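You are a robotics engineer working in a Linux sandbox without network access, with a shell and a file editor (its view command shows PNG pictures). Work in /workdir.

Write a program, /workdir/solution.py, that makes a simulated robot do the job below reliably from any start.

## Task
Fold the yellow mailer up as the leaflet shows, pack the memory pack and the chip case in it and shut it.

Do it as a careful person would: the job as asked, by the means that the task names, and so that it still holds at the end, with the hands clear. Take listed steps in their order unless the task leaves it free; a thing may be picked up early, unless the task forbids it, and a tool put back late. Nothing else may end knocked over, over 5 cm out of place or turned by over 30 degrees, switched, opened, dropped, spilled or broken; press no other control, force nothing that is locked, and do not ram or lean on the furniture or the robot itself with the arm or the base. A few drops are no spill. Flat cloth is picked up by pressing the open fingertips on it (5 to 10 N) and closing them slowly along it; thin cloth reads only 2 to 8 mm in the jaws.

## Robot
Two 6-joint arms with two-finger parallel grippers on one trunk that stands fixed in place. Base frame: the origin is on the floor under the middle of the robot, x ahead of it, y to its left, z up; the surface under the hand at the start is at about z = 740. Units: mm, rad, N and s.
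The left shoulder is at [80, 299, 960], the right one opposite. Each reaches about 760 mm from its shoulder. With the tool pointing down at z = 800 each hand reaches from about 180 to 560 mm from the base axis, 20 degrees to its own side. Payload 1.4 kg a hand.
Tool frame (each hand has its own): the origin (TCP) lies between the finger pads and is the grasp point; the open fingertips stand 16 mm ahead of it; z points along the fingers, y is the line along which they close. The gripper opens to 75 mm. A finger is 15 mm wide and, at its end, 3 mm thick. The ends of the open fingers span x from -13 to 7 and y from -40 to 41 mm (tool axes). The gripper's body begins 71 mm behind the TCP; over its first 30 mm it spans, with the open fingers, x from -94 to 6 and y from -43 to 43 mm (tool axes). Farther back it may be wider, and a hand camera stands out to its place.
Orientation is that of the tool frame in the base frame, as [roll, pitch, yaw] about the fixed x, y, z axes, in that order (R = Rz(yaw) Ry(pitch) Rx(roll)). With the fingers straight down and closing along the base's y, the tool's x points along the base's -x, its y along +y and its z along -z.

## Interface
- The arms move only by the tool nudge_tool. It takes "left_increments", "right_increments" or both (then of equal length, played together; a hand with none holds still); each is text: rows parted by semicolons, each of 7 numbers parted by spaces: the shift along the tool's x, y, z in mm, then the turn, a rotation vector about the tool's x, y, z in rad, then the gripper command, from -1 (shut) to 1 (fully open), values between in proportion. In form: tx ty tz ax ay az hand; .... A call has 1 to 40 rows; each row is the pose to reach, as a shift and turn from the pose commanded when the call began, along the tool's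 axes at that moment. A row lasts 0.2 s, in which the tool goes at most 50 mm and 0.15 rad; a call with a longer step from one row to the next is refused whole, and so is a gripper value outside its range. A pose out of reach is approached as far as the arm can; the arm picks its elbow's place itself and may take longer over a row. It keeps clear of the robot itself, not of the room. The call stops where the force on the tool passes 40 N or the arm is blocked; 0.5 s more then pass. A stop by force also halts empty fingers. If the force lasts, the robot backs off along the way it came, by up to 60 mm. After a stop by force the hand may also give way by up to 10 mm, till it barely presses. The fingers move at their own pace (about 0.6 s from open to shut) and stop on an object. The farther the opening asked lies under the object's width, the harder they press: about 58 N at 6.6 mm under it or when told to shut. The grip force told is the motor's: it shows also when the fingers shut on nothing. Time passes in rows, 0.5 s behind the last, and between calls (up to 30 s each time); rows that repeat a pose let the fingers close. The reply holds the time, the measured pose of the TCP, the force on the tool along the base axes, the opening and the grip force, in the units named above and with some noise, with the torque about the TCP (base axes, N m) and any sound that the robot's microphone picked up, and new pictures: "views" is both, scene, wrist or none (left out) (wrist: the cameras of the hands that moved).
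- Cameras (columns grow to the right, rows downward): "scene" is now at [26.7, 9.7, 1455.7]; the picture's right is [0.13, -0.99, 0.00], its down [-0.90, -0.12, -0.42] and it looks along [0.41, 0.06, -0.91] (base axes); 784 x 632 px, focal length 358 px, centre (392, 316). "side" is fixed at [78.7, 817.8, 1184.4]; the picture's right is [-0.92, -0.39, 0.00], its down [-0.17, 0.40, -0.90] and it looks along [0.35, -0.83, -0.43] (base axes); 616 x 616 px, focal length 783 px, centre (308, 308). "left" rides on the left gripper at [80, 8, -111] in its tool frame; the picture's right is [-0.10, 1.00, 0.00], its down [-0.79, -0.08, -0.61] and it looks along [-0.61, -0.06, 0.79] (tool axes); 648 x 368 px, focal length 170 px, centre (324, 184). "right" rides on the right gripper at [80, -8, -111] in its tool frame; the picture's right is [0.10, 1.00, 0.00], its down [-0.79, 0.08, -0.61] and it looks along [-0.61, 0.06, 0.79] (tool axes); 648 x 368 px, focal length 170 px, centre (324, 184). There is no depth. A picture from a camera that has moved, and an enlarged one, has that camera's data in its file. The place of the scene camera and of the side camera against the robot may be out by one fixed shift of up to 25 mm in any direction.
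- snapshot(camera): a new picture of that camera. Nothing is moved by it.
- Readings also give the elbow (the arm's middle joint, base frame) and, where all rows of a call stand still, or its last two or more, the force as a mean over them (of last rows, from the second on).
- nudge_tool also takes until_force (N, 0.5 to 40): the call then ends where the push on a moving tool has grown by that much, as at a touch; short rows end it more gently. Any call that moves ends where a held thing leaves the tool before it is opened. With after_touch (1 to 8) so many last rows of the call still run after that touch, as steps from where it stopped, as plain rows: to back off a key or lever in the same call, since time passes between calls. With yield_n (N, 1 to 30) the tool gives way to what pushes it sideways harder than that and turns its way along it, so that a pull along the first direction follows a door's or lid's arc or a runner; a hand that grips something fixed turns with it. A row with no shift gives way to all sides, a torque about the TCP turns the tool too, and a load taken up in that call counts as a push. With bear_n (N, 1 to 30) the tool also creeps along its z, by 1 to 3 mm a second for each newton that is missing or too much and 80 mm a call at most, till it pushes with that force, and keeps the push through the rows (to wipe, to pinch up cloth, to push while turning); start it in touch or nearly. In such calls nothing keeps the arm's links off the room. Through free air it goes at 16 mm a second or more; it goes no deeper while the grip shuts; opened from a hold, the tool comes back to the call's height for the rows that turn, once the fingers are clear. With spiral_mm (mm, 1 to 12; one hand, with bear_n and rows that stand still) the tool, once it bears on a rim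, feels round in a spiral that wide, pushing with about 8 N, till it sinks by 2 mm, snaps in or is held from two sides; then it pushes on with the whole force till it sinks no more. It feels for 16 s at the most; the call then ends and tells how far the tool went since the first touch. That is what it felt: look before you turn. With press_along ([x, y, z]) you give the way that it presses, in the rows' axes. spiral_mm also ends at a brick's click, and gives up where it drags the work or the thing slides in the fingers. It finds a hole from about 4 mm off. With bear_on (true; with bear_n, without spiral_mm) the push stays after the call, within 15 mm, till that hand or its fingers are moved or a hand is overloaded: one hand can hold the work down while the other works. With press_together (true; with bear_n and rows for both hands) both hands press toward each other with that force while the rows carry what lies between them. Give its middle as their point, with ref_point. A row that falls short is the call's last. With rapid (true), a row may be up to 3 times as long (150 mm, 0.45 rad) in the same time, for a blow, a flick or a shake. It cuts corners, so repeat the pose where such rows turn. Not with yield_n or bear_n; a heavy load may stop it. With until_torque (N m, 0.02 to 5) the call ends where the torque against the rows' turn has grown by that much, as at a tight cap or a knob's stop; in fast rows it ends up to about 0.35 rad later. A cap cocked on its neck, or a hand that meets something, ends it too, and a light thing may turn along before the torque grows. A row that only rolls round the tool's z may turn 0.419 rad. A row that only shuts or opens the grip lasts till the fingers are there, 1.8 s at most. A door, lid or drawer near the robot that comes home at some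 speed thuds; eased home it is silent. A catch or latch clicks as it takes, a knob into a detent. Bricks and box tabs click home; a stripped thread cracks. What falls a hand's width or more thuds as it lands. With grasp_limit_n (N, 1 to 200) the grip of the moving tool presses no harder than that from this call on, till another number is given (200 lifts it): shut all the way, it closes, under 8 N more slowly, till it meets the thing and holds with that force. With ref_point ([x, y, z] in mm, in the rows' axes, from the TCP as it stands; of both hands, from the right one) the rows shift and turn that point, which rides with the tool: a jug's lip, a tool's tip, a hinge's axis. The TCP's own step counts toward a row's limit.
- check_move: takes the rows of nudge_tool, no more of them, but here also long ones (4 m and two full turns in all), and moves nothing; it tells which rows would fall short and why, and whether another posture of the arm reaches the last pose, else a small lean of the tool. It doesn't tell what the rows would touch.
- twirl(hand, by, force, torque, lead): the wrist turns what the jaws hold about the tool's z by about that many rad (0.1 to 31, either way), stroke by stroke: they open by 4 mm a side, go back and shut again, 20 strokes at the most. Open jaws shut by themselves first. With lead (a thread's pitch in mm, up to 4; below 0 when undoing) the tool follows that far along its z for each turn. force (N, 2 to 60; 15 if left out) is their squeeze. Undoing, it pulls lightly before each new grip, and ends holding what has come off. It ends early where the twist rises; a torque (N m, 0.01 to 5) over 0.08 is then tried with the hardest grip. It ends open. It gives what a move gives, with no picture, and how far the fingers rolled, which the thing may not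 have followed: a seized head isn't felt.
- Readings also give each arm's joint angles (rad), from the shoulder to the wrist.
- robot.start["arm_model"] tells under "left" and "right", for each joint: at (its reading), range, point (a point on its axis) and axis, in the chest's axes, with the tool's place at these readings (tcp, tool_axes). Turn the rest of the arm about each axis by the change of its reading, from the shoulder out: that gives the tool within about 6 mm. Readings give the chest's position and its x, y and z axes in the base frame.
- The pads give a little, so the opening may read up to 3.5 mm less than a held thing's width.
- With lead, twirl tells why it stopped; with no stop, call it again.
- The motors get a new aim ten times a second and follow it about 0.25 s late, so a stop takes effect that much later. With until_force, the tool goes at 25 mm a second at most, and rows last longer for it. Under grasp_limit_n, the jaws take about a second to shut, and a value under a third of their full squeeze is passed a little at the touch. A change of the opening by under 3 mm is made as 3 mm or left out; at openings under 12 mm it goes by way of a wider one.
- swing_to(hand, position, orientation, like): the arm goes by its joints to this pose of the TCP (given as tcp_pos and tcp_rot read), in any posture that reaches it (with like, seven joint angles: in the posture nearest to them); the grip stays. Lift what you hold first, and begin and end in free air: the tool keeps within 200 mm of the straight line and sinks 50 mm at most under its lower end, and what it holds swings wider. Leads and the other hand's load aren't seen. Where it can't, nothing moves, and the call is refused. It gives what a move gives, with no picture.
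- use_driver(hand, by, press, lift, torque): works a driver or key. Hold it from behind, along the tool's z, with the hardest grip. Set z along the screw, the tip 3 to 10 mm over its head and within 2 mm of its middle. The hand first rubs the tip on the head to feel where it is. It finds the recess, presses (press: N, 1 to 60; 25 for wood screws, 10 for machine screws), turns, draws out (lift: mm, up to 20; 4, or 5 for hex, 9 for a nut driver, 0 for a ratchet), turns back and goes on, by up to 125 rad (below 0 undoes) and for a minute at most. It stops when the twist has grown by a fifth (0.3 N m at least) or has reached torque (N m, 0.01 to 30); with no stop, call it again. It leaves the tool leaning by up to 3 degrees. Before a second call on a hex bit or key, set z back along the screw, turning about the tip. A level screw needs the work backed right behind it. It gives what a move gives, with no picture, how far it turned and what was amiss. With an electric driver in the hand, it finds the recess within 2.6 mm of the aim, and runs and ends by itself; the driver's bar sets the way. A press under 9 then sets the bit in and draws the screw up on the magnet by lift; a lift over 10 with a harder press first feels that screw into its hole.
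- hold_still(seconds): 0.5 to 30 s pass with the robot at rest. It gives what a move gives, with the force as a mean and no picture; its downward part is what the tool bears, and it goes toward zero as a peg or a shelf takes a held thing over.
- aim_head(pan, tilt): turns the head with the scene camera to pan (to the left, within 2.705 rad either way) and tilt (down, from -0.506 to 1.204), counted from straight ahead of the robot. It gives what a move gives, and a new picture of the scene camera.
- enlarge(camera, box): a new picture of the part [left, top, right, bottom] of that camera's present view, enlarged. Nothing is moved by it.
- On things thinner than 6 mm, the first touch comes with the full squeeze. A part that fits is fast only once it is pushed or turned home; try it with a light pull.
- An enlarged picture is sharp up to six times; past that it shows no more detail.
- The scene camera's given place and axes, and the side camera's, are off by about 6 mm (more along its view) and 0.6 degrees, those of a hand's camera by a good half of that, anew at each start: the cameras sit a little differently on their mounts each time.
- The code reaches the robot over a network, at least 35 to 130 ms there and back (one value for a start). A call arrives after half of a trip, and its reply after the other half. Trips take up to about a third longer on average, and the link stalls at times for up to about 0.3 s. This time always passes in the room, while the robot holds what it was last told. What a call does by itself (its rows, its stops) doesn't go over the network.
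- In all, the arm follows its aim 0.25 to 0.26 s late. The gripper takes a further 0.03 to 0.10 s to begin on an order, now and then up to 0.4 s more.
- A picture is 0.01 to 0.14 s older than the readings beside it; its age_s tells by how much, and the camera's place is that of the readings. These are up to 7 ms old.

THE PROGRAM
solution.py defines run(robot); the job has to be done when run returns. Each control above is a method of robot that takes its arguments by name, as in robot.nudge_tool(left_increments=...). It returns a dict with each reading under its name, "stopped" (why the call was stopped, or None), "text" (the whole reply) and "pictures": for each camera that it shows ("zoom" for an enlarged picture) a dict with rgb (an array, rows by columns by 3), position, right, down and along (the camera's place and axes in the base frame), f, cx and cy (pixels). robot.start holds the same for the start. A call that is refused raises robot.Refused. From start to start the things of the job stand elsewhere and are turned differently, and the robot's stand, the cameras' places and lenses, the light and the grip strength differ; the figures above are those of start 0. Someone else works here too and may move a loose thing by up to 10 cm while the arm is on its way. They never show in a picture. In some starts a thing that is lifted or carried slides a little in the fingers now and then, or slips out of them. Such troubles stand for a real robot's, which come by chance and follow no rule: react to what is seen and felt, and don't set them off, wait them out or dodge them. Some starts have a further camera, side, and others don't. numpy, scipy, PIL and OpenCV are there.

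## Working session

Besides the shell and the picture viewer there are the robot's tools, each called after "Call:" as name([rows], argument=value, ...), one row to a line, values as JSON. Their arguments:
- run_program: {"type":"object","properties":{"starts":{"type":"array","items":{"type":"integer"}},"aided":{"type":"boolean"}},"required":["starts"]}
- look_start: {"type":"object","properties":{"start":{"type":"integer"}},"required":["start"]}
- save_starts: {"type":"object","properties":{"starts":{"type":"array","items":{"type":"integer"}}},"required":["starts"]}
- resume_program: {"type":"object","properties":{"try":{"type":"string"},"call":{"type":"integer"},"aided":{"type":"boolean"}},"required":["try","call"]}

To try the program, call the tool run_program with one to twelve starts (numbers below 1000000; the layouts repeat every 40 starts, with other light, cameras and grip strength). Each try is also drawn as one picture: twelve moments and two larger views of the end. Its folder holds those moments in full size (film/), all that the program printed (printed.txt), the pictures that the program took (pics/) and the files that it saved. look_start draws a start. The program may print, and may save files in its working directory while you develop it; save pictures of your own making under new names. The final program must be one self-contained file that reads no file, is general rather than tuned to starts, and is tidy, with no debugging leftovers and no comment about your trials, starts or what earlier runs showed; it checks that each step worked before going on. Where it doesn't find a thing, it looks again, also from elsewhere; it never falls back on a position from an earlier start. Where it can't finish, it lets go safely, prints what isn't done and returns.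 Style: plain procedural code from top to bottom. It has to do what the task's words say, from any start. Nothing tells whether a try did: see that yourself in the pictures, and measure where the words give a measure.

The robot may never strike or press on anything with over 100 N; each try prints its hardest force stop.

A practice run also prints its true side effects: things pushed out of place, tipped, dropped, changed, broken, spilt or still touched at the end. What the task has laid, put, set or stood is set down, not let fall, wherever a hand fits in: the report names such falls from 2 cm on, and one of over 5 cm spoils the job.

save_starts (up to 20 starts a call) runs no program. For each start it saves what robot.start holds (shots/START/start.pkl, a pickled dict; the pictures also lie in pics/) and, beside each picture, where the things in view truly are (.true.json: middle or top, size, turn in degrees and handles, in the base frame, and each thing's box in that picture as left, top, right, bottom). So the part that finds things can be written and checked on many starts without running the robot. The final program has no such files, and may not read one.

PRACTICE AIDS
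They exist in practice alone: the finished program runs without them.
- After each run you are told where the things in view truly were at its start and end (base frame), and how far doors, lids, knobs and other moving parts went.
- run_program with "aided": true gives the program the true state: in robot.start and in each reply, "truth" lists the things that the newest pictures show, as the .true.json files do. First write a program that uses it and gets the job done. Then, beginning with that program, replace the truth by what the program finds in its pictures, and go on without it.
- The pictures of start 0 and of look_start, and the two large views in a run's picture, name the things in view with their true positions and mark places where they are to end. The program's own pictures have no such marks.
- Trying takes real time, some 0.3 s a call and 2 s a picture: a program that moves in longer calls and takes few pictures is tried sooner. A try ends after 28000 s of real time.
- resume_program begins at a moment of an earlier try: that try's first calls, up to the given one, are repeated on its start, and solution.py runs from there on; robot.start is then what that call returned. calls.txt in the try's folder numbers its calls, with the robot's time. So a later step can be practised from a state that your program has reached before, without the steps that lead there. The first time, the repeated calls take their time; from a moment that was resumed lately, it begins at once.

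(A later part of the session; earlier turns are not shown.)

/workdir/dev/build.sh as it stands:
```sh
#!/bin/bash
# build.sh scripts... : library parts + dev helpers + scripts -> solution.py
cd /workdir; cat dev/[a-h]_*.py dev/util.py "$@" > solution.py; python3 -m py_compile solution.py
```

```bash
cd /workdir && sed -n 1,330p src/f_steps.py
```

```text
# ---------------------------------------------------------------- moving the mailer

FAR_LIMIT = 612    # the leaflet stands behind this
FLAP_SPOTS = [(u, 0, 1.4) for u in (-185, -150, 150, 185)]
BLANK_SPOTS = FLAP_SPOTS + [(u, v, 1.4) for u, v in both_halves(
    [(55, -80), (120, 0), (50, 0), (55, 81), (50, 135), (50, 185), (35, 235)])]


def ease(hand, T):
    """How far (rad) the arm stays from its limits at this pose; below zero where it cannot get there."""
    arm = arms[hand]
    q = joints_for(arm, T)
    if q is None or (T @ arm["mount"])[0, 3] < 200:    # nearer, the camera would meet the robot's base plate
        return -1
    return min(*(q - arm["range"][:, 0]), *(arm["range"][:, 1] - q), q[2] - 0.3)


def drag_pose(hand, point):
    """A hand with shut fingers on this point, leaning the more toward its shoulder the farther out that is."""
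    way = np.array([80, -300 * SIDE[hand], point[2]]) - point
    lean = np.interp(np.linalg.norm(way), [310, 400, 520], [0, 10, 28])
    toward = np.degrees(np.arctan2(way[1], way[0])) + 25 * SIDE[hand]
    return pose(point, leaning(lean, toward, -SIDE[hand] * np.interp(point[0], [250, 380], [100, 170])))


def drag_spots(goal, spots):
    """The spots for the left and the right hand from which the blank is best dragged to this goal, or None."""
    tracks = np.array([carry(blend(world["box"], goal, t), spots) for t in (0, 0.5, 1)])
    usable = {hand: [i for i in range(len(spots)) if tracks[:, i, 0].min() > world["near limit"]
                     and all(ease(hand, drag_pose(hand, point)) > 0.35 for point in tracks[::2, i])] for hand in HANDS}
    pairs = []
    for i in usable["left"]:
        for j in usable["right"]:
            xs, apart = tracks[:, [i, j], 0], tracks[:, i, 1] - tracks[:, j, 1]
            room = np.min(apart - np.interp(xs, [250, 380], [150, 88]).sum(1))
            if room > 0:
                pairs.append((min(room, 80) - 0.4 * np.abs(xs - 400).max(), i, j))
    return dict(zip(HANDS, (spots[i] for i in max(pairs)[1:]))) if pairs else None


def drag(target):
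    """Press the blank with a finger of each hand and slide it toward a pose, as far as one stroke goes."""
    start = world["box"]
    spots = BLANK_SPOTS if max(world["folds"]["front"], world["folds"]["back"]) < 12 else FLAP_SPOTS
    for share in (1, 0.7, 0.5, 0.35, 0.2):
        goal = blend(start, target, share)
        if share < 1:
            goal[0, 3] -= max(0, carry(goal, BLANK_POINTS)[:, 0].max() - FAR_LIMIT)
        chosen = drag_spots(goal, spots) if close(start, goal, 170, 46) else None
        if chosen:
            break
    else:
        raise Trouble("the mailer lies out of reach")
    ways, press = {}, np.r_[-12 * UP, 0, 0, 0]
    for hand, spot in chosen.items():
        track = [carry(blend(start, goal, t), spot) for t in (0, 0.1, 0.55, 1)]
        ways[hand] = [Stance(drag_pose(hand, track[0]), press, 0)]
        for a, b in zip(track, track[1:]):
            ways[hand].append(Stance(drag_pose(hand, b), press + np.r_[7 * (b - a) / (np.linalg.norm(b - a) + 0.1), 0, 0, 0], 0))
    swing({hand: moved(hand, ways[hand][0], (0, 0, 70))[0] for hand in HANDS})
    move({hand: moved(hand, ways[hand][0], (0, 0, 14)) for hand in HANDS})
    move({hand: moved(hand, ways[hand][0], (0, 0, 0)) + ways[hand][:1] for hand in HANDS}, 30)
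    move({hand: ways[hand][1:] for hand in HANDS}, 50)
    follow({hand: ways[hand][-1:] * 3 for hand in HANDS})
    relax(*HANDS)
    move({hand: moved(hand, aim(hand), (0, 0, 0), (0, 0, 70)) for hand in HANDS})
    rest(*HANDS)


def front_pinch(hand, jaws, force=0):
    angle = world["folds"]["front"]
    axes = spin(np.radians(90 - angle) * U) @ leaning(50, 0, 0)
    return stance(hand, 44 * U + FRONT_CREASE + 45 * ray(-V, angle), axes, -force * UP, jaws)


def hold_front(hand):
    """Take the mailer by its front wall, slide it to where it is folded and hold it down there."""
    approach(hand, drawn_back(front_pinch(hand, 36), 42), (115, 0, 40), (0, 0, 0))
    settle(hand)
    go(hand, [front_pinch(hand, 36)], 60)
    grip(hand, 0)
    if arms[hand]["gap"] < 0.5:
        raise Trouble("the front wall was missed")
    world["box"] = WORK
    follow({hand: [front_pinch(hand, 0, 0.5)]})
    drop_trim(hand)


def let_go_front(hand):
    go(hand, [aim(hand)], 60)
    grip(hand, 26)
    go(hand, [drawn_back(aim(hand), 42)])
    leave(hand, (115, 0, 40))


def bring_back():
    """Put the mailer back where it is folded."""
    def room(hand):
        pinch = front_pinch(hand, 0)
        return min(ease(hand, step.pose) for step in moved(hand, drawn_back(pinch, 42), (0, 0, 0), (115, 0, 40)))

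    if world["folds"]["back"] < 60:
        drag(WORK)
    else:
        hand = max(HANDS, key=room)
        hold_front(hand)
        let_go_front(hand)


# ---------------------------------------------------------------- front and back wall

def pin(hand, point, axes, force, *shifts):
    """Hold the card down on the table with shut fingers."""
    down = stance(hand, point, axes, -force * UP)
    approach(hand, down, *shifts, (0, 0, 9))
    go(hand, moved(hand, down, (0, 0, 0)) + [down], 30)


def pin_flap(hand):
    pin(hand, [140, -12, 1.4], leaning(28, 0, -90), 18, (20, 0, 70))


def lift_floor():
    """With the back wall pinned, tip the floor up by a finger pad pressed against the front edge."""
    def pinning(*push):
        return stance("left", [-6, 94, 1.4], leaning(28, 45, -36), push)

    def pad(point, push):
        return stance("right", point + 24 * U - 1.4 * UP, leaning(5, -90, 0), push, jaws=60, finger=1)

    def edge(angle, inward, upward):
        push = -inward * (ray(-V, angle + min(4, angle / 3.75)) + 0.04 * U) + upward * ray(-V, angle + 90)
        return pad(BACK_CREASE + 161.8 * ray(-V, angle), push)

    down = dict(left=pinning(0, 0, -16), right=pad(-117 * V, -3 * UP))
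    swing({hand: moved(hand, down[hand], (0, 0, 60))[0] for hand in HANDS})
    move({hand: moved(hand, down[hand], (0, 0, 9)) for hand in HANDS})
    move({hand: moved(hand, down[hand], (0, 0, 0)) + [down[hand]] for hand in HANDS}, 30)
    move(dict(left=[pinning(0, -4, -16)], right=[edge(0, 10, -3)]), 30)
    go("right", [edge(0, 10, 0), edge(5, 10, 0.8), edge(10, 10, 1.6), edge(15, 10, 2.2), edge(25, 10, 2.2),
                 edge(35, 9, 2), edge(45, 8, 1.8)], 70)
    back = [edge(35, 5, 1), edge(25, 2, 0), edge(22, 0, 0)]
    move(dict(left=[down["left"]], right=back + moved("right", back[-1], (0, -15, 0))), 70)


def start_walls():
    """Break the creases of the front and the back wall, and set the mailer down square to the robot."""
    def pinch(floor, wall, along=38, push=(0, 0, 0), lever=(0, 0, 0), jaws=0):
        point = 45 * U + BACK_CREASE + 103 * ray(-V, floor) + along * ray(-V, wall)
        return stance("right", point, leaning(90 - wall, -90, 0), push, jaws, lever=lever)

    lift_floor()
    go("right", moved("right", pinch(16, 38, jaws=OPEN), (0, -25, 35), (0, -25, -5), (0, 0, 0)))
    grip("right", 0)
    if arms["right"]["gap"] < 0.5:
        raise Trouble("the front wall was missed")
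    go("right", [pinch(floor, wall, push=2.1 * ray(-V, floor + 90))
                 for floor, wall in ((30, 40), (45, 46), (60, 54), (76, 68), (88, 80))], 60)
    wait(2)
    go("right", [pinch(76, 72, push=2.1 * ray(-V, 166)), pinch(62, 64, push=2.1 * ray(-V, 152)), pinch(52, 60)], 60)
    go("left", moved("left", aim("left"), (0, 0, 0), (15, 0, 25), (110, 10, 110)))
    go("right", [pinch(floor, wall, push=-2.9 * UP, lever=-103 * ray(-V, floor) - 38 * ray(-V, wall))
                 for floor, wall in ((40, 62), (28, 66), (16, 74), (8, 80), (1, 90))], 60)
    rest("left")
    start, way = world["box"], []
    for share in (0.25, 0.5, 0.75, 1):
        world["box"] = blend(start, WORK, share)
        way.append(pinch(1, 90))
    go("right", way + [pinch(0, 90, push=-UP), pinch(0, 75), pinch(0, 58, push=-UP)], 80)
    grip("right", 40)
    go("right", [pinch(0, 58, along=80, jaws=40)])
    leave("right", (120, 0, 30))


def overfold_back(hand):
    """Lift the lid by the tuck flap's edge and push the back wall far past upright, so that it springs back to it."""
    def behind(angle, u, along, off, lean=45, toward=12, force=0):
        point = u * U + BACK_CREASE + along * ray(V, angle) + off * ray(V, angle - 90)
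        return stance(hand, point, leaning(lean, toward, -90), force * ray(V, angle + 90))

    now = max(42, world["folds"]["back"] + 2)
    approach(hand, behind(now, 150, 172, 32, 62, -15), (30, -70, 30), (0, 0, 0))
    go(hand, [behind(now, 58, 172, 32, 62, -15)], 80)
    push = [(55, 58, 172, 20, 62, -15, 1), (70, 56, 168, 15, 60, -10, 1.1), (85, 52, 152, 9, 54, 3, 1.2),
            (100, 44, 125, 7, 48, 10, 1.5), (115, 40, 76, 6, 42, 12, 2.2), (128, 34, 43, 5, 32, 12, 3.6)]
    go(hand, [behind(*step) for step in push if step[0] > now], 60)
    go(hand, [behind(138, 30, 44, 4.5, 24, force=6), behind(150, 30, 45, 4.5, 22, force=16)], 40)
    wait(5)
    go(hand, [behind(138, 30, 48, 5, 24, force=3), behind(125, 36, 60, 7, 35), behind(112, 40, 85, 8), behind(100, 40, 105, 8),
              behind(84, 50, 112, 10, toward=0), behind(84, 160, 112, 10, toward=-5)], 60)
    leave(hand, (50, -100, 20))


def front_wall_stance(hand, angle, u, force=0):
    point = u * U + FRONT_CREASE + np.interp(angle, [120, 150], [48, 52]) * ray(-V, angle) + 4.5 * ray(-V, angle - 90)
    return stance(hand, point, leaning(20, -10, 0), force * ray(-V, angle + 90))


def overfold_front(hand):
    """Push the front wall far past upright, so that it springs back to upright."""
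    now = world["folds"]["front"]
    approach(hand, front_wall_stance(hand, now - 16, 22), (130, 0, 90), (0, 0, 60), (0, 0, 0))
    push = [(55, 0), (75, 1), (90, 2), (105, 3), (120, 3.5), (135, 4), (150, 16)]
    go(hand, [front_wall_stance(hand, angle, 22, force) for angle, force in push if angle > now], 60)
    wait(4)
    go(hand, [front_wall_stance(hand, angle, 22, force) for angle, force in ((135, 2), (120, 0), (100, 0), (80, 0), (68, 0))], 60)
    leave(hand, (0, 0, 50), (150, 0, 70))


def raise_walls():
    pin_flap("left")
    if world["folds"]["back"] < 74:
        overfold_back("right")
    if world["folds"]["front"] < 74:
        overfold_front("right")
    leave("left", (20, 0, 70))


def square_walls(hand):
    """Push the front and the back wall fully upright, where the friction of their creases keeps them."""
    def behind(angle, force=0):
        point = 76 * U + BACK_CREASE + 32 * ray(V, angle) + 6 * ray(V, angle - 90)
        return stance(hand, point, leaning(58, 8, -90), force * ray(V, angle + 90))

    pin_flap(OTHER[hand])
    approach(hand, behind(48), (100, -50, 60), (55, 0, 10), (0, 0, 0))
    go(hand, [behind(60), behind(75, 0.7), behind(90, 1.2), behind(95, 1.5), behind(95, 1.5)], 60)
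    go(hand, [behind(75)] + moved(hand, behind(70), (60, 0, 10), (70, -90, 70)))
    go(hand, moved(hand, front_wall_stance(hand, 48, 55), (0, 0, 45), (0, 0, 0)))
    go(hand, [front_wall_stance(hand, angle, 55, force)
              for angle, force in ((60, 0), (75, 0.4), (90, 0.9), (95, 1.2), (95, 1.2), (70, 0))], 60)
    leave(hand, (0, 0, 45), (130, 20, 60))
    leave(OTHER[hand], (20, 0, 70))


# ---------------------------------------------------------------- ears

def ear_stance(hand, wall, angle, height, axes, force, off):
    """A finger behind an ear of the front or back wall that is folded by this angle."""
    way, rise = dict(front=-V, back=V)[wall], min(80, world["folds"][wall])
    c, s = np.cos(np.radians(angle)), np.sin(np.radians(angle))
    along, normal = c * U + s * ray(way, rise + 90), c * ray(way, rise + 90) - s * U
    point = 87.5 * U + 51.5 * way + height * ray(way, rise) + 34 * along - off * normal
    return stance(hand, point, axes, force * normal)


def fold_front_ear(hand):
    def ear(angle, force=0, off=6):
        toward = np.interp(angle, [0, 60, 120], [-28, -12, 0])
        return ear_stance(hand, "front", angle, 18, leaning(46, toward, toward / 2), force, off)

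    before = ear(-7, off=18)
    approach(hand, before, (30, 0, 70), (0, 0, 15))
    go(hand, moved(hand, before, (0, 0, 5)) + [ear(angle, 1.1) for angle in (*range(0, 151, 15), 160)], 60)
    wait(3)
    go(hand, [ear(angle) for angle in (140, 120, 100, 82)], 80)
    leave(hand, (50, 0, 20), (90, 0, 70))


def fold_back_ear(hand):
    """The first stroke comes from behind the ear, the second from the front of the wall."""
    def first(angle, force=0, off=6):
        return ear_stance(hand, "back", angle, 22, leaning(55, np.interp(angle, [30, 100], [0, -20]), -95), force, off)

    def second(angle, force=0, off=6):
        axes = leaning(np.interp(angle, [110, 160], [46, 38]), np.interp(angle, [110, 160], [-32, -50]), -18)
        return ear_stance(hand, "back", angle, 22, axes, force, off)

    approach(hand, first(-15, off=26), (70, -60, 60), (45, 0, 10), (0, 0, 0))
    go(hand, [first(angle, 1.1) for angle in range(0, 106, 15)], 60)
    go(hand, [first(80), first(50)] + moved(hand, first(50), (45, -10, 10))
       + moved(hand, second(40, off=12), (45, -10, 10), (0, 0, 0)))
    go(hand, [second(angle, 1) for angle in (*range(60, 151, 15), 160)], 60)
    wait(3)
    go(hand, [second(angle) for angle in (140, 120, 100, 82)], 80)
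    leave(hand, (50, 0, 20), (90, -20, 70))


def fold_ears(hand):
    pin_flap(OTHER[hand])
    if world["folds"][hand + " front ear"] < 78:
        fold_front_ear(hand)
    if world["folds"][hand + " back ear"] < 78:
        fold_back_ear(hand)
    leave(OTHER[hand], (20, 0, 70))


# ---------------------------------------------------------------- side walls

def lift_flaps():
    """Squeeze the ends of the two side flaps toward each other and take them up, so that they stay off the table."""
    def edge(hand, angle, inward, upward):
        push = -inward * ray(U, angle + min(4, angle / 3.75)) + upward * ray(U, angle + 90)
        point = SIDE_CREASE + 125 * ray(U, angle) - 1.4 * UP
        return stance(hand, point, leaning(8 + angle / 5, 0, -90), push, jaws=50, finger=-1)

    down = {hand: stance(hand, [225, 0, -1.4], leaning(8, 0, -90), -3 * UP, jaws=50, finger=-1) for hand in HANDS}
    swing({hand: moved(hand, down[hand], (0, 0, 60))[0] for hand in HANDS})
    move({hand: moved(hand, down[hand], (0, 0, 10)) for hand in HANDS})
    move({hand: moved(hand, down[hand], (0, 0, 0)) + [down[hand], edge(hand, 0, 6, -3)] for hand in HANDS}, 30)
    steps = [(0, 6, 0), (5, 6, 0.4), (10, 6, 0.8), (15, 6, 1.2), (25, 5.5, 1.5), (38, 4.5, 1.5)]
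    move({hand: [edge(hand, *step) for step in steps] for hand in HANDS}, 70)
    move({hand: [edge(hand, 28, 3, 0.5), edge(hand, 18, 1, 0)]
          + moved(hand, edge(hand, 15, 0, 0), (0, 0, 0), (20, 0, 0), (30, 0, 50)) for hand in HANDS}, 70)
    rest(*HANDS)


def roll_wall(hand):
    """Raise a side flap, roll its inner wall over the ears and stroke it down till its tab is in the slot."""
    def under(angle, force=0):
        point = SIDE_CREASE + 108 * ray(U, angle) + 5 * ray(U, angle - 90) - 12 * V
        axes = leaning(np.interp(angle, [10, 90], [52, 38]), np.interp(angle, [10, 90], [-5, -36]), -100)
        return stance(hand, point, axes, force * ray(U, angle + 90))

    def over(angle, along, force, jaws, down=0):
        off = np.interp(angle, [90, 130, 240], [8, 5, 4])
        point = np.array([87.5, -14, 59]) + along * ray(U, angle) + off * ray(U, angle - 90)
        axes = leaning(np.interp(angle, [90, 170], [38, 32]), np.interp(angle, [90, 135, 180], [-40, -70, -88]),
                       np.interp(angle, [90, 200], [-100, -90]))
        return stance(hand, point, axes, force * ray(U, angle + 90) - down * UP, jaws, finger=1)

    def outside(angle, tilt, jaws, force=0, down=0):
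        point = SIDE_CREASE + 44 * ray(U, angle) + 3 * ray(U, angle - 90) - 14 * V
        axes = leaning(np.interp(tilt, [0, 20, 45], [32, 35, 48]), np.interp(tilt, [0, 20, 45], [-88, -58, -25]), -92)
        return stance(hand, point, axes, force * ray(U, angle + 90) - down * UP, jaws, finger=-1)

    def astride(height, jaws, down=0):
        return stance(hand, [87.4, -5, height], leaning(31, -90, -90), -down * UP, jaws)
```

```bash
cd /workdir && sed -n 330,610p src/f_steps.py; cat src/g_run.py
```

```text
        return stance(hand, [87.4, -5, height], leaning(31, -90, -90), -down * UP, jaws)

    folds = world["folds"]
    pin(OTHER[hand], [36, -13, 1.4], leaning(29, -44, -53), 13, (170, -30, 130), (30, -15, 110), (10, -5, 60))
    if folds[hand + " top"] + folds[hand + " inner"] < 65:
        approach(hand, under(6), (55, 0, 50), (35, 0, 6))
        go(hand, [under(8)] + [under(angle, 1.5) for angle in (20, 35, 50, 65, 80)], 60)
        follow({hand: [over(100, 42, 1.5, 0), over(120, 42, 2.6, 14), over(140, 40, 3.2, 32), over(160, 37, 4, 52),
                       over(180, 33, 4.5, 56), over(200, 31, 4.5, 52, 1), over(220, 32, 4, 44, 2)]})
    else:
        # A wall that has sprung open is set upright by one finger, and its inner wall brought down by the other.
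        approach(hand, outside(50, 45, OPEN), (90, 0, 50), (30, 0, 5))
        go(hand, [outside(50, 45, OPEN), outside(70, 45, OPEN, 1.5), outside(90, 45, OPEN, 2.5)], 60)
        follow({hand: [outside(90, 32, 58, 2.5), outside(90, 20, 46, 1.5, 2), outside(90, 10, 42, 0, 3.5),
                       over(220, 32, 4, 44, 2)]})
    drop_trim(hand)
    clicks = world["clicks"]
    for squeeze in (3, 2, 3):
        go(hand, [astride(20, arms[hand]["jaws"] - 4)], 50)
        grip(hand, 10.5)
        grip(hand, 0, force=squeeze)
        go(hand, [astride(17, 0, 6), astride(10, 0, 12), astride(9, 0)], 20)
        if world["clicks"] > clicks:
            break
        grip(hand, 20)
    grip(hand, 35)
    leave(hand, (0, -10, 75), (120, -10, 90))
    leave(OTHER[hand], (5, 0, 30), (15, -10, 80), (200, -30, 130))


def press_wall(hand):
    """Press a rolled side wall down by its top till it clicks."""
    def top(force):
        return stance(hand, [84.5, -10, 61], leaning(0, 0, -8), -force * UP)

    approach(hand, top(0), (90, 0, 50), (0, 0, 25), (0, 0, 8))
    settle(hand)
    go(hand, [top(0), top(22), top(22)], 30)
    leave(hand, (0, 0, 20), (120, 0, 60))


# ---------------------------------------------------------------- packing

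def grasp_on(item, lean):
    """The pose of the fingertips in the frame of an item that they hold."""
    return pose([item["along"], 0, 3 + 0.08 * abs(lean)], leaning(lean, 0, 0))


def raised(T, height, jaws):
    return Stance(pose(height * UP) @ T, NO_PUSH, jaws)


def best_grasp(item, where, leans):
    """The item's frame and the grasp on it that suit the arm best; None if there are none."""
    options = [(where @ twist([0, 0, 0, 0, 0, flip]), grasp_on(item, lean), abs(lean))
               for flip in (0, np.pi) for lean in leans]
    scores = [min(0.5, *(ease(item["hand"], pose(height * UP) @ frame @ grasp) for height in (0, 85))) - lean / 1000
              for frame, grasp, lean in options]
    return options[np.argmax(scores)][:2] if max(scores) > 0.1 else None


def pick_up(name, where, leans):
    """Take an item by its sides and lift it a little; gives the grasp."""
    item = ITEMS[name]
    hand = item["hand"]
    for _ in range(4):
        choice = best_grasp(item, where, leans)
        if choice is None:
            raise Trouble("the %s lies out of reach" % name)
        frame, grasp = choice
        swing({hand: raised(frame @ grasp, 70, OPEN)})
        go(hand, [raised(frame @ grasp, 35, OPEN)])
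        where = see_item_from(hand, name, 60)
        if where is not None and np.linalg.norm(where[:3, 3] - frame[:3, 3]) < 15:
            break
        leave(hand, (0, 0, 35))
        where = find_item(name)
    else:
        raise Trouble("the %s does not lie still" % name)
    T = nearest_turn(where, frame) @ grasp
    go(hand, [raised(T, 20, OPEN)])
    settle(hand)
    go(hand, [raised(T, 0, OPEN)], 40)
    grip(hand, 0, force=30)
    go(hand, [raised(T, 18, 0)], 60)
    check_hold(name)
    return grasp


def nearest_turn(where, like):
    """Of an item's two frames, the one that is turned most like another."""
    return where if where[:3, 0] @ like[:3, 0] > 0 else where @ twist([0, 0, 0, 0, 0, np.pi])


def check_hold(name):
    item = ITEMS[name]
    if abs(arms[item["hand"]]["gap"] - item["size"][1] + 1.5) > 5:
        raise Trouble("the %s is not in the hand" % name)


def set_down(name, T):
    hand = ITEMS[name]["hand"]
    settle(hand)
    go(hand, [raised(T, 0, 0), Stance(T, np.r_[-1.5 * UP, 0, 0, 0], 0)], 20)
    go(hand, [raised(T, 0, 0)])
    grip(hand, ITEMS[name]["size"][1] + 8)


def in_the_way(name, where, margin=0):
    """Whether an item lies where the blank will pass or the hands will work."""
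    length, width, _ = ITEMS[name]["size"]
    corners = carry(where, [(x * length / 2, y * width / 2, 0) for x in (-1, 0, 1) for y in (-1, 1)])
    swept = np.vstack([carry(blend(world["box"], ASKEW, t), BLANK_POINTS) for t in np.linspace(0, 1, 6)])
    nearest = np.linalg.norm(corners[:, None, :2] - swept[:, :2], axis=2).min()
    return np.abs(corners[:, 1]).min() < 265 + margin or (world["folds"]["back"] < 20 and nearest < 12 + margin)


def park(name, where):
    """Put an item where it is out of the way and easy to take."""
    hand = ITEMS[name]["hand"]
    for y in (370, 410, 450, 480):
        spot = flat_pose(410, -y * SIDE[hand], 180, height=0)
        if not in_the_way(name, spot, 12):
            break
    grasp = pick_up(name, where, (0, 15, -15, 30, -30))
    go(hand, [raised(spot @ grasp, 18, 0), raised(spot @ grasp, 7, 0)])
    check_hold(name)
    set_down(name, spot @ grasp)
    leave(hand, (0, 0, 70))


def pack(name):
    """Put an item in its place in the mailer; the hand leans forward to clear the lid."""
    item = ITEMS[name]
    hand = item["hand"]
    where = find_item(name)
    if best_grasp(item, where, [item["lean"]]) is None:
        park(name, where)
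        where = find_item(name)
    grasp = pick_up(name, where, [item["lean"]])
    tilt = np.radians(item["tilt"])
    place = pose(item["place"] + item["size"][1] / 2 * np.sin(tilt) * UP,
                 spin(tilt * U) @ spin(np.radians(item["turn"]) * UP))
    end = Stance(world["box"] @ place @ grasp, NO_PUSH, 0)
    rim = 66 - item["place"][2]
    go(hand, moved(hand, aim(hand), (0, 0, 30)))
    swing({hand: moved(hand, end, (190, -20, rim))[0]})
    go(hand, moved(hand, end, (0, -20, rim)))
    check_hold(name)
    settle(hand)
    go(hand, moved(hand, end, (0, -16, rim - 28), (0, -3, 7)), 80)
    set_down(name, end.pose)
    leave(hand, (0, -3, 12), (0, -16, 45), (0, -20, 70), (220, -40, 100))


# ---------------------------------------------------------------- wings, tuck flap and lid

LID_CREASE = np.array([0, 51.5, 59.1])


def lid_angle():
    """How far the lid leans forward from upright."""
    return world["folds"]["back"] + world["folds"]["lid"] - 90


def fold_wing(hand):
    """Pinch a wing of the lid and turn it forward, then push it on far inward with the outer finger."""
    def wing(angle, jaws=0, finger=0, force=0):
        turn = min(angle, 88)
        inward = bearing(-angle - 90)
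        point = LID_CREASE + [79.2, 0, 61] + 38 * bearing(-angle) - abs(finger) * (1.4 + (angle - turn) / 17) * inward
        return stance(hand, point, leaning(40, -turn, -turn), force * inward, jaws, finger)

    now = max(0, world["folds"][hand + " wing"])
    hold_front(OTHER[hand])
    go(OTHER[hand], [front_pinch(OTHER[hand], 0, 7)], 40)
    approach(hand, drawn_back(wing(now, 44), 40), (90, -30, 10), (0, 0, 0))
    go(hand, [wing(now, 44)], 60)
    grip(hand, 0)
    if arms[hand]["gap"] < 0.5:
        raise Trouble("the wing was missed")
    go(hand, [wing(angle) for angle in range(13, 89, 15) if angle > now], 80)
    wait(1)
    go(hand, [wing(88, 24, -1, 1.5)], 20)
    go(hand, [wing(angle, 24, -1, force) for angle, force in ((102, 1.8), (120, 2.2), (137, 2.7), (152, 3.2))], 40)
    wait(4)
    go(hand, [wing(angle, 24, -1) for angle in (135, 115, 95, 80)] + [drawn_back(wing(80, 24, -1), 45)], 80)
    leave(hand, (100, 0, 0))
    let_go_front(OTHER[hand])


def fold_tuck(hand):
    """Pinch the tuck flap and bend it forward."""
    def pinch(lid, angle, along=33, force=0, jaws=0):
        point = LID_CREASE + 99.8 * ray(-V, 90 - lid) + along * ray(-V, 90 - angle) + 25 * U
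        return stance(hand, point, spin(np.radians(angle) * U) @ leaning(22, 0, 0), force * (0.1 * V - 0.9 * UP), jaws)

    lid = lid_angle()
    now = max(0, lid + world["folds"]["tuck"])
    approach(hand, pinch(lid, now, jaws=60), (170, -20, 0), (110, 0, 0), (0, 0, 0))
    settle(hand)
    grip(hand, 0)
    if arms[hand]["gap"] < 0.5:
        raise Trouble("the tuck flap was missed")
    go(hand, [pinch(8, angle, force=5) for angle in (max(now, 10), 25, 45, 65, 80) if angle >= now], 60)
    wait(3)
    go(hand, [pinch(8, 66, force=3), pinch(8, 50)], 60)
    grip(hand, 40)
    go(hand, [pinch(8, 50, 75, jaws=40)])
    leave(hand, (130, -10, 0))


def astride_tuck(hand, lid, tuck, along, forward=0, down=0, jaws=None):
    """One finger on the tuck flap, this far along it, and the other behind the lid; the hand tilts with the lid."""
    tilt = max(0, lid - 30)
    ridge = LID_CREASE + 99.8 * ray(-V, 90 - lid) + 1.4 / np.cos(np.radians(tuck / 2)) * ray(-V, 180 - lid - tuck / 2)
    slope, bend = np.radians([lid - tilt, lid - tilt + tuck])
    jaws = jaws or along * np.cos(bend) * (np.tan(bend) - np.tan(slope))
    point = ridge + along * ray(-V, 90 - lid - tuck) + 15 * U + jaws / 2 * ray(V, tilt) + 1.5 * ray(-V, 90 - tilt)
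    return stance(hand, point, spin(np.radians(tilt) * U) @ leaning(22, 0, 0), forward * V - down * UP, jaws)


def on_lid(hand, lid, force, tilt=0, jaws=44):
    """The rear finger on top of the lid."""
    point = LID_CREASE + 70 * ray(-V, 90 - lid) + 1.4 * ray(V, lid) + 15 * U + 1.5 * ray(-V, 90 - tilt)
    axes = spin(np.radians(tilt) * U) @ leaning(22, 0, 0)
    return stance(hand, point - jaws / 2 * ray(V, tilt), axes, -force * ray(V, lid), jaws)


def lower_upright_lid(hand):
    """With open jaws astride its crease, bend the tuck flap in and bring the lid down till the flap is inside."""
    approach(hand, astride_tuck(hand, 5, 42, 33, jaws=38), (130, -10, 10), (30, -10, 25), (0, 0, 10))
    steps = [(6, 50, 0.3, 1), (9, 65, 1, 3), (12, 85, 2, 4.5), (14, 102, 2.3, 5)]
    follow({hand: [astride_tuck(hand, lid, tuck, 33, forward, down, 38) for lid, tuck, forward, down in steps]})
    drop_trim(hand)
    go(hand, [astride_tuck(hand, 16, 117, 32.5, 1.5, 4.5)], 60)
    wait(4)
    steps = [(31, 5), (40, 4.5), (49, 4), (57, 4), (64, 4), (69, 4)]
    follow({hand: [astride_tuck(hand, lid, 116, 29, 0, down) for lid, down in steps]})
    ease_onto_lid(hand)


def lower_half_shut_lid(hand):
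    """The same for a lid that has sprung back; this pushes the mailer away, so the other hand stands behind it."""
    lid, tuck = lid_angle(), world["folds"]["tuck"]
    pin(OTHER[hand], [10, 60, 0], leaning(42, 18, -60), 10, (150, -10, 120), (15, 12, 35))
    approach(hand, astride_tuck(hand, lid, tuck, 47), (130, -10, 25), (30, -5, 30), (0, 0, 10))
    lid = np.interp(lid, [20, 55], [30, 52])
    steps = [(70, 46, 0.7), (85, 44, 1.7), (100, 41, 2.5), (113, 38, 2.8), (124, 35, 2.5)]
    follow({hand: [astride_tuck(hand, lid, *step, 1.5) for step in steps if step[0] > min(tuck, 100)]}, 40)
    wait(3)
    follow({hand: [astride_tuck(hand, angle, 124, 32, 1, 2.5) for angle in (40, 49, 57, 63, 67) if angle > lid]})
    ease_onto_lid(hand)
    leave(OTHER[hand], (15, 12, 35), (150, -10, 120))


def ease_onto_lid(hand):
    """Take the front finger off the tuck flap, which the front wall now holds."""
    for step in ((70, 3, 31, 34), (71.5, 3, 23, 39), (73, 3, 15, 44)):
        arms[hand]["trim"] *= 0.5
        go(hand, [on_lid(hand, *step)], 50)
    drop_trim(hand)


def shut_lid(hand):
    if lid_angle() < 20:
        lower_upright_lid(hand)
    elif lid_angle() < 64:
        lower_half_shut_lid(hand)
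    else:
        approach(hand, on_lid(hand, lid_angle(), 0), (130, -10, 50), (20, 0, 40), (0, 0, 10))
    go(hand, [on_lid(hand, 82, 4), on_lid(hand, 90, 8)], 40)
    wait(6)
    leave(hand, (20, 0, 50), (150, 0, 80))


# ---------------------------------------------------------------- the job

def withdraw():
    """Let go of whatever the hands hold or touch and bring them back to rest."""
    relax(*HANDS)
    for hand, arm in arms.items():
        go(hand, [aim(hand)])
        if arm["gap"] > 0.5:
            grip(hand, min(OPEN, arm["gap"] + 25))
    for hand in sorted(HANDS, key=lambda hand: -tip(hand)[2, 3]):
        here = aim(hand)
        height = here.pose[2, 3] - TABLE_Z
        if abs(here.pose[1, 3]) < 330 or height < 120:
            clear = drawn_back(here, 60)
            for way in ([clear] + moved(hand, clear, (0, 0, max(0, 70 - height)), (130, 0, max(0, 70 - height))), [clear]):
                try:
                    go(hand, way, 80)
                    break
                except Trouble:
                    relax(hand)
        rest(hand)


def carefully(step, *handled):
    """Do a step, which handles these creases, and look at the outcome."""
    renew_commands()
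    try:
        step()
    except Trouble as trouble:
        print("While trying to %s: %s." % (world["doing"], trouble))
        withdraw()
    look(*handled)


def is_astray():
    folds = world["folds"]
    return folds["front"] > 35 and folds["lid"] < 20 and not close(world["box"], WORK, 10 if folds["back"] > 60 else 18, 4)


def attempt(what, step, done, handled=(), tries=3):
    """Repeat a step till it is seen to be done."""
    world["doing"] = what
    for _ in range(tries):
        if is_astray():
            carefully(bring_back)
        carefully(step, *handled)
        if done():
            return
    raise Trouble("%d tries did not do it" % tries)


def folded(least, *names):
    return lambda: all(world["folds"][name] >= least for name in names)


def flap_end_height(hand):
    return carry(panel_poses(world["folds"])[hand + " inner"], [213 * SIDE[hand], 0, 0])[2]


def is_askew():
    return close(world["box"], ASKEW, 14, 5) and carry(world["box"], BLANK_POINTS)[:, 0].max() < FAR_LIMIT


def slide_blank():
    if not is_askew():
        attempt("slide the mailer to the middle", lambda: drag(ASKEW), is_askew, tries=9)


def get_ready():
    """Find the blank, calibrate the arms on it and bring it to where it is first folded."""
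    world["doing"] = "find the mailer and calibrate the arms"
    rest(*HANDS)
    renew_commands()
    find_blank()
    sight_from(VIEWS[:4])
    centre_world()
    # Pressing is safe where the blank shows that there is table.
    world["near limit"] = np.clip(carry(world["box"], BLANK_POINTS)[:, 0].min() + 55, 240, 325)
    for name in ITEMS:
        if in_the_way(name, find_item(name)):
            attempt("put the %s aside" % name, lambda: park(name, find_item(name)),
                    lambda: not in_the_way(name, find_item(name)))
    slide_blank()
    renew_commands()
    sight_from(VIEWS[4:] + VIEWS[:2])
    attempt("feel the height of the card", touch_blank, lambda: len(arms["right"]["touches"]) >= len(TOUCHES))


def is_rolled(hand):
    folds = world["folds"]
    return folds[hand + " outer"] > 80 and folds[hand + " top"] + folds[hand + " inner"] > 145


def fold_tray():
    walls = ["front", "back"]
    ears = {hand: [hand + " front ear", hand + " back ear"] for hand in HANDS}
    flaps = {hand: [hand + " outer", hand + " top", hand + " inner"] for hand in HANDS}
    attempt("lift the front and the back wall", start_walls, folded(25, *walls), walls)
    attempt("raise the front and the back wall", raise_walls, folded(72, *walls), walls + ears["left"] + ears["right"])
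    for hand in ("right", "left"):
        attempt("fold in the %s ears" % hand, lambda: fold_ears(hand), folded(76, *ears[hand]), walls + ears[hand])
    attempt("set the front and the back wall upright", lambda: square_walls("left"), folded(79, *walls), walls)
    attempt("lift the side flaps", lift_flaps, lambda: min(map(flap_end_height, HANDS)) > 12, flaps["left"] + flaps["right"])
    for hand in HANDS:
        attempt("roll the %s side wall" % hand, lambda: roll_wall(hand), lambda: is_rolled(hand), walls + flaps[hand])
        attempt("press the %s side wall home" % hand, lambda: (press_wall if is_rolled(hand) else roll_wall)(hand),
                lambda: is_rolled(hand), flaps[hand])


def fill_and_shut():
    for name in ITEMS:
        attempt("pack the %s" % name, lambda: pack(name), lambda: is_packed(name), tries=4)
    for hand in ("right", "left"):
        attempt("fold the %s wing" % hand, lambda: fold_wing(hand), folded(78, hand + " wing"), ["lid", hand + " wing"])
    attempt("fold the tuck flap", lambda: fold_tuck("right"), folded(12, "tuck"), ["lid", "tuck"])
    attempt("shut the lid", lambda: shut_lid("right"), folded(82, "lid"), ["lid", "tuck"], tries=4)


def run(robot):
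    set_up_arms(robot)
    try:
        get_ready()
        fold_tray()
        fill_and_shut()
    except (Trouble, robot.Refused) as trouble:
        print("Not done: could not %s, nor what comes after it: %s." % (world["doing"], trouble))
        withdraw()
        return
    print("The mailer is folded, packed and shut.")
```

```bash
cd /workdir && cat t/vis.py; cat t/hook.py; cat /tmp/c.py; cat t/build.sh; cat t/rec.py; ls; nproc
```

```text
# offline vision helpers
import glob,pickle,sys,time,os
for f in sorted(glob.glob('/workdir/src/[a-z]_*.py')): exec(open(f).read())
np.set_printoptions(precision=1,suppress=True,linewidth=200)
def ab(n): return ''.join(w[0] for w in n.split()) if ' ' in n else n[:2]
def fstr(f): return ' '.join('%s=%.0f'%(ab(n),v) for n,v in f.items() if abs(v)>1.5)
def recs(pat,kind):
    for f in sorted(glob.glob('/workdir/runs/%s/rec_*.pkl'%pat)):
        r=pickle.load(open(f,'rb'))
        if r['kind']==kind:
            r['pic']['rgb']=cv2.imdecode(r['png'],1);r['id']=f[14:].replace('_start','s').replace('/rec_',':')[:-4];yield r
def rec(i):
    a,n=i.split(':');a=a.replace('s','_start');r=pickle.load(open('/workdir/runs/%s/rec_%s.pkl'%(a,n),'rb'));r['pic']['rgb']=cv2.imdecode(r['png'],1);r['id']=i;return r
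def sheet(ims,cols,w,path='/tmp/m.png'):
    h=int(w*ims[0].shape[0]/ims[0].shape[1]);ims=[cv2.resize(i,(w,h),interpolation=cv2.INTER_AREA) for i in ims]
    ims+=[ims[0]*0]*(-len(ims)%cols);cv2.imwrite(path,np.vstack([np.hstack(ims[k:k+cols]) for k in range(0,len(ims),cols)])[...,::-1])
def label(im,t): im=np.ascontiguousarray(im);cv2.putText(im,t,(5,24),0,0.8,(0,255,255),2);return im


# ================= dev only =================
import pickle,sys,os,time,traceback
np.set_printoptions(precision=1,suppress=True,linewidth=220)
TN={'front':'front wall','back':'back wall','lid':'lid','tuck':'tuck flap'}
for _h in HANDS: TN.update({_h+' front ear':_h+' front ear',_h+' back ear':_h+' back ear',_h+' wing':_h+' lid wing',_h+' outer':_h+' outer wall',_h+' top':_h+' wall top',_h+' inner':_h+' inner wall'})
CFG=dict(peek=False,resume=None,script=None)
class Spy:
    def __init__(s,r,n=0): s.r=r;s.n=n;s.start=r.start;s.Refused=r.Refused;s.last=None;s.truth={};s.clock=0;s.log=open('log.txt','w')
    def __getattr__(s,k):
        f=getattr(s.r,k)
        def g(**kw):
            o=f(**kw);s.n+=1;s.last=o;s.clock=o.get('clock',s.clock)
            for t in o.get('truth',[]): s.truth[t['name'].replace('yellow mailer','').strip()]=t
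            if 'pictures' in o and o['pictures'] and 'truth' in o: world.setdefault('true folds',dict.fromkeys(PANELS,0)).update({n:s.truth[t]['now'] for n,t in TN.items() if t in s.truth and any(x['name'].endswith('mailer '+t) for x in o['truth'])})
            if k in('nudge_tool','hold_still'):
                s.move=o
                ex=[l[:150] for l in o['text'].split('\n') if 'stops so far' not in l and not l.startswith(('clock','left_','right_','left joints','right joints','chest','head'))]
                if ex: print('   call',s.n,[f.name for f in traceback.extract_stack()[-9:-2] if f.name not in('send','play','move','go','run','attempt','carefully','<lambda>','w')][-2:],ex)
            return o
        return g
def ab(n): return ''.join(w[0] for w in n.split()) if ' ' in n else n[:2]
def fstr(f): return ' '.join('%s=%.0f'%(ab(n),v) for n,v in f.items() if abs(v)>1.5)
def true_box(T):
    P={'front wall':(0,-51.5),'back wall':(0,51.5),'left outer wall':(-90.8,0),'right outer wall':(90.8,0)}
    a=[P[n] for n in P if n in T]+[(0,0)];b=[T[n]['pivot'][:2] for n in P if n in T]+[T['']['centre'][:2]];y=T['']['yaw']
    for h in HANDS:
        if h+' inner wall' in T and abs(T[h+' outer wall']['now'] if h+' outer wall' in T else T[h+' inner wall']['pivot'][2]-741)<3: a.append((156.5*SIDE[h],0));b.append(T[h+' inner wall']['pivot'][:2])
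    f=least_squares(lambda x:np.r_[(carry(flat_pose(*x),np.c_[a,np.zeros(len(a))])[:,:2]-b).ravel(),(x[2]-y)*1.],[*b[-1],y])
    return flat_pose(*f.x)
_print=print
def print(*a,**k):
    if 'robot' in world: _print(*a,file=world['robot'].log,flush=True)
    if str(a[0]).startswith(('While','Not done','The mailer','calls')): _print(*a)
_rest=rest
def rest(*hands):
    if CFG['peek'] and world['robot'].n>100 and len(world.get('true camera',[])): snapshot('scene')
    _rest(*hands)
def t2w(): return world['camera']@inverse(world['true camera'])
def flatten(T,h=CARD/2): return flat_pose(*T[:2,3],yaw_of(T),h)
def true_state():
    T=world['robot'].truth;f=world['true folds']
    for h in HANDS:
        t=T.get(h+' wall top')
        if t and h+' outer wall' not in T: f[h+' outer']=float(np.degrees(np.arctan2(t['pivot'][2]-741.4,SIDE[h]*carry(inverse(true_box(T)),t['pivot'])[0]-90.8)))
    return flatten(t2w()@true_box(T)),dict(f),T['']['tilt'] if '' in T else 0
def true_item(name):
    t=world['robot'].truth.get(name)
    if t is None: return None
    return t2w()@twist([*t['centre'][:2],t['centre'][2]-ITEMS[name]['size'][2]/2,0,0,np.radians(t['yaw'])])
def record(kind,pic,**k):
    R=world['robot'];pickle.dump(dict(kind=kind,pic={a:b for a,b in pic.items() if a!='rgb'},png=cv2.imencode('.png',pic['rgb'])[1],doing=world.get('doing'),truth=dict(R.truth),t2w=t2w() if 'true camera' in world else None,camera=world['camera'],**k),open('rec_%03d.pkl'%R.n,'wb'))
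def save():
    R=world['robot'];w={k:v for k,v in world.items() if k not in('robot','last zoom','last snap')}
    pickle.dump((arms,w,R.n),open('ck_%03d.pkl'%R.n,'wb'))
def load(robot,path):
    if not isinstance(path,str):
        def off(p):
            d,c=p.split('/');t={int(l.split()[0]):float(l.split()[1]) for l in open('/workdir/runs/%s/calls.txt'%d) if l[0].isdigit()}
            a=pickle.load(open('/workdir/runs/'+p,'rb'))[0]
            return sum(np.abs(np.array(robot.start[h+'_joint angles'])[JOINTS]-a[h]['q']).sum() for h in HANDS) if 'left_joint angles' in robot.start else abs(t[int(c[3:6])]-robot.start['clock'])
        path=min(path,key=off);_print('resumed',path)
    a,w,n=pickle.load(open('/workdir/runs/'+path,'rb'));arms.update(a);world['packed']={};world.update(w);world['robot']=Spy(robot,n)
_find_blank=find_blank
def find_blank():
    _find_blank();R=world['robot']
    if R.truth: world['true camera']=true_box(R.truth)@inverse(world['box'])@world['camera']
    print('blank',world['box'][:2,3],'%.0f'%yaw_of(world['box']),'t2w',t2w()[:2,3] if R.truth else '')
_zoom_on=zoom_on
def zoom_on(*a):
    world['robot'].truth={};world['last zoom']=_zoom_on(*a);return world['last zoom']
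_snapshot=snapshot
def snapshot(c):
    world['robot'].truth={};world['last snap']=_snapshot(c);return world['last snap']
def model_corners(folds): return np.vstack([carry(M,np.c_[PANELS[n][3],np.zeros(len(PANELS[n][3]))]) for n,M in panel_poses(folds).items()])
def ZOOM(p=(0,0,50),s=150):
    z=zoom_on(inverse(world['camera'])@world['box'],np.array(p)+s*np.vstack([np.eye(3),-np.eye(3)]),0)
    if world['robot'].truth:
        B,f,t=true_state();print('   Z%d'%world['robot'].n,(inverse(world['box'])@B)[:2,3],'%.1f'%yaw_of(inverse(world['box'])@B),'tilt',t,fstr({n:v for n,v in f.items() if abs(v-world['folds'][n])>2 and(not CFG.get('only') or any(k in n for k in CFG['only']))}))
_look=look
def look(*h):
    R=world['robot'];prev=world['box'],dict(world['folds'])
    try: _look(*h)
    except Trouble: record('lost',world['last zoom'],prev=prev,handled=h,packed=world['packed']);raise
    B,f=world['box'],world['folds'];tb=tf=None;ex=''
    if '' in R.truth and 'true camera' in world:
        tb,tf,tilt=true_state();d=inverse(tb)@B;seen=[n for n in TN if TN[n] in R.truth]
        ex=' ERR '+('%.0f,%.0f,%.1f '%(*d[:2,3],yaw_of(d)) if not close(tb,B,2.6,1) else '')+' '.join('%s:%.0f'%(ab(n),tf[n]) for n in seen if abs(tf[n]-f[n])>(4 if n in('front','back','lid') else 20 if n.endswith(('top','inner')) else 10))+(' TILT%d'%tilt if tilt else '')
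    record('look',world['last zoom'],prev=prev,box=tb,folds=tf,handled=h,packed=dict(world['packed']),seen=(B,dict(f)));save()
    d=inverse(prev[0])@B
    print('L%d %ds [%s]'%(R.n,R.clock,world.get('doing')),B[:2,3],'%.1f'%yaw_of(B),'moved',d[:2,3],'%.1f'%yaw_of(d),fstr(f),ex if len(ex)>5 else '',flush=True)
_see_item=see_item;_match_item=match_item
def match_item(*a):
    o=_match_item(*a);world['contrast']=o[0];return o
def see_item(name,p,cam,middle,reach):
    T=_see_item(name,p,cam,middle,reach);W=true_item(name) if 'true camera' in world else None
    record('item',p,name=name,hand=reach not in(300,45),cam=cam,where=W,box=world['box'],middle=middle,reach=reach,seen=T)
    print('  item' if reach!=45 or T is None else '  packed',name,reach,'c%.2f'%world['contrast'],*([] if T is None else [(T if reach!=45 else inverse(world['box'])@T)[:2,3],'%.0f'%yaw_of(T)]),*([] if T is None or W is None else ['err',(T-W)[:2,3]]))
    return T
_check_hold=check_hold
def check_hold(name):
    h=ITEMS[name]['hand']
    if 'truth' in world['robot'].start:
        p=snapshot(h);T=true_item(name);record('hold',p,name=name,hand=h,cam=tip(h)@arms[h]['mount'],tip=tip(h),mount=arms[h]['mount'],where=T,gap=arms[h]['gap'])
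        print('  hold',name,arms[h]['gap'],None if T is None else (inverse(tip(h))@T)[:3,3],'tilt',world['robot'].truth.get(name,{}).get('tilt'))
    _check_hold(name)
def report(*hs):
    for h in hs:
        a=arms[h];B=inverse(world['box']);m=world['robot'].move
        print('   ',h,'goal',(B@tip_at(a,a['goal']))[:3,3],'is',(B@tip(h))[:3,3],'F',B[:3,:3]@m[h+'_contact_force'],'gap',a['gap'],m[h+'_finger_force'])
_run=run;_set_up_arms=set_up_arms
def run(robot):
    if CFG['resume']:
        load(robot,CFG['resume']);CFG['script']()
    else: _run(Spy(robot))
    print('calls',world['robot'].n,'clock',world['robot'].clock,'clicks',world['clicks'])
_play=play
def play(paths,repeats=1,**o):
    _play(paths,repeats,**o)
    if CFG.get('trace'):
        fr=[f for f in traceback.extract_stack() if f.name not in('play','move','go','follow','swing','grip','pin','approach','leave','rest','settle','w','_go')][-1]
        if CFG['trace'] is not True and fr.name not in CFG['trace'] and not CFG['resume']: return
        print('T%d %s:%d'%(world['robot'].n,fr.name,fr.lineno));report(*paths)
        if CFG['trace'] is True or fr.name in CFG['trace']:
            ZOOM(*CFG.get('zoom',((0,0,50),150)))
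            if CFG.get('side') and 'side' in world['robot'].start['pictures']: world['robot'].enlarge(camera='side',box=CFG['side'])
_go=go
def go(hand,way,speed=120):
    if CFG.get('split') and traceback.extract_stack()[-2].name in CFG['split']:
        for w in way: _go(hand,[w],speed)
    else: _go(hand,way,speed)
CFG.update(trace=['shut_lid','lower_upright_lid','lower_half_shut_lid','ease_onto_lid'],zoom=((0,10,100),130),only=['lid','tuck','back','wing'])
#!/bin/bash
# build.sh [extra files]: src parts (+ dev hook etc.) -> solution.py
cd /workdir; cat src/[a-z]_*.py "$@" > solution.py; python3 -m py_compile solution.py
# rec.py RUN call... : montage of recorded pictures
import sys,pickle,cv2,numpy as np
from PIL import Image,ImageDraw
import glob
a=sys.argv[2:];ims=[]
for x in a:
    r,c=(x.split(':') if ':' in x else (sys.argv[1],x))
    d=pickle.load(open(glob.glob('/workdir/runs/*%s*/rec_%03d.pkl'%(r,int(c)))[0],'rb'));ims.append(Image.fromarray(cv2.imdecode(d['png'],1)))
c=min(3,len(ims));w=1500//c;h=max(w*i.size[1]//i.size[0] for i in ims);W=Image.new('RGB',(w*c,h*((len(ims)+c-1)//c)))
for k,im in enumerate(ims): im=im.resize((w,w*im.size[1]//im.size[0]),Image.LANCZOS);ImageDraw.Draw(im).text((4,4),a[k],fill='red');W.paste(im,(w*(k%c),h*(k//c)))
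W.save('/tmp/m.png')
__pycache__
dev
pics
runs
shots
solution.py
src
start0
t
2
```

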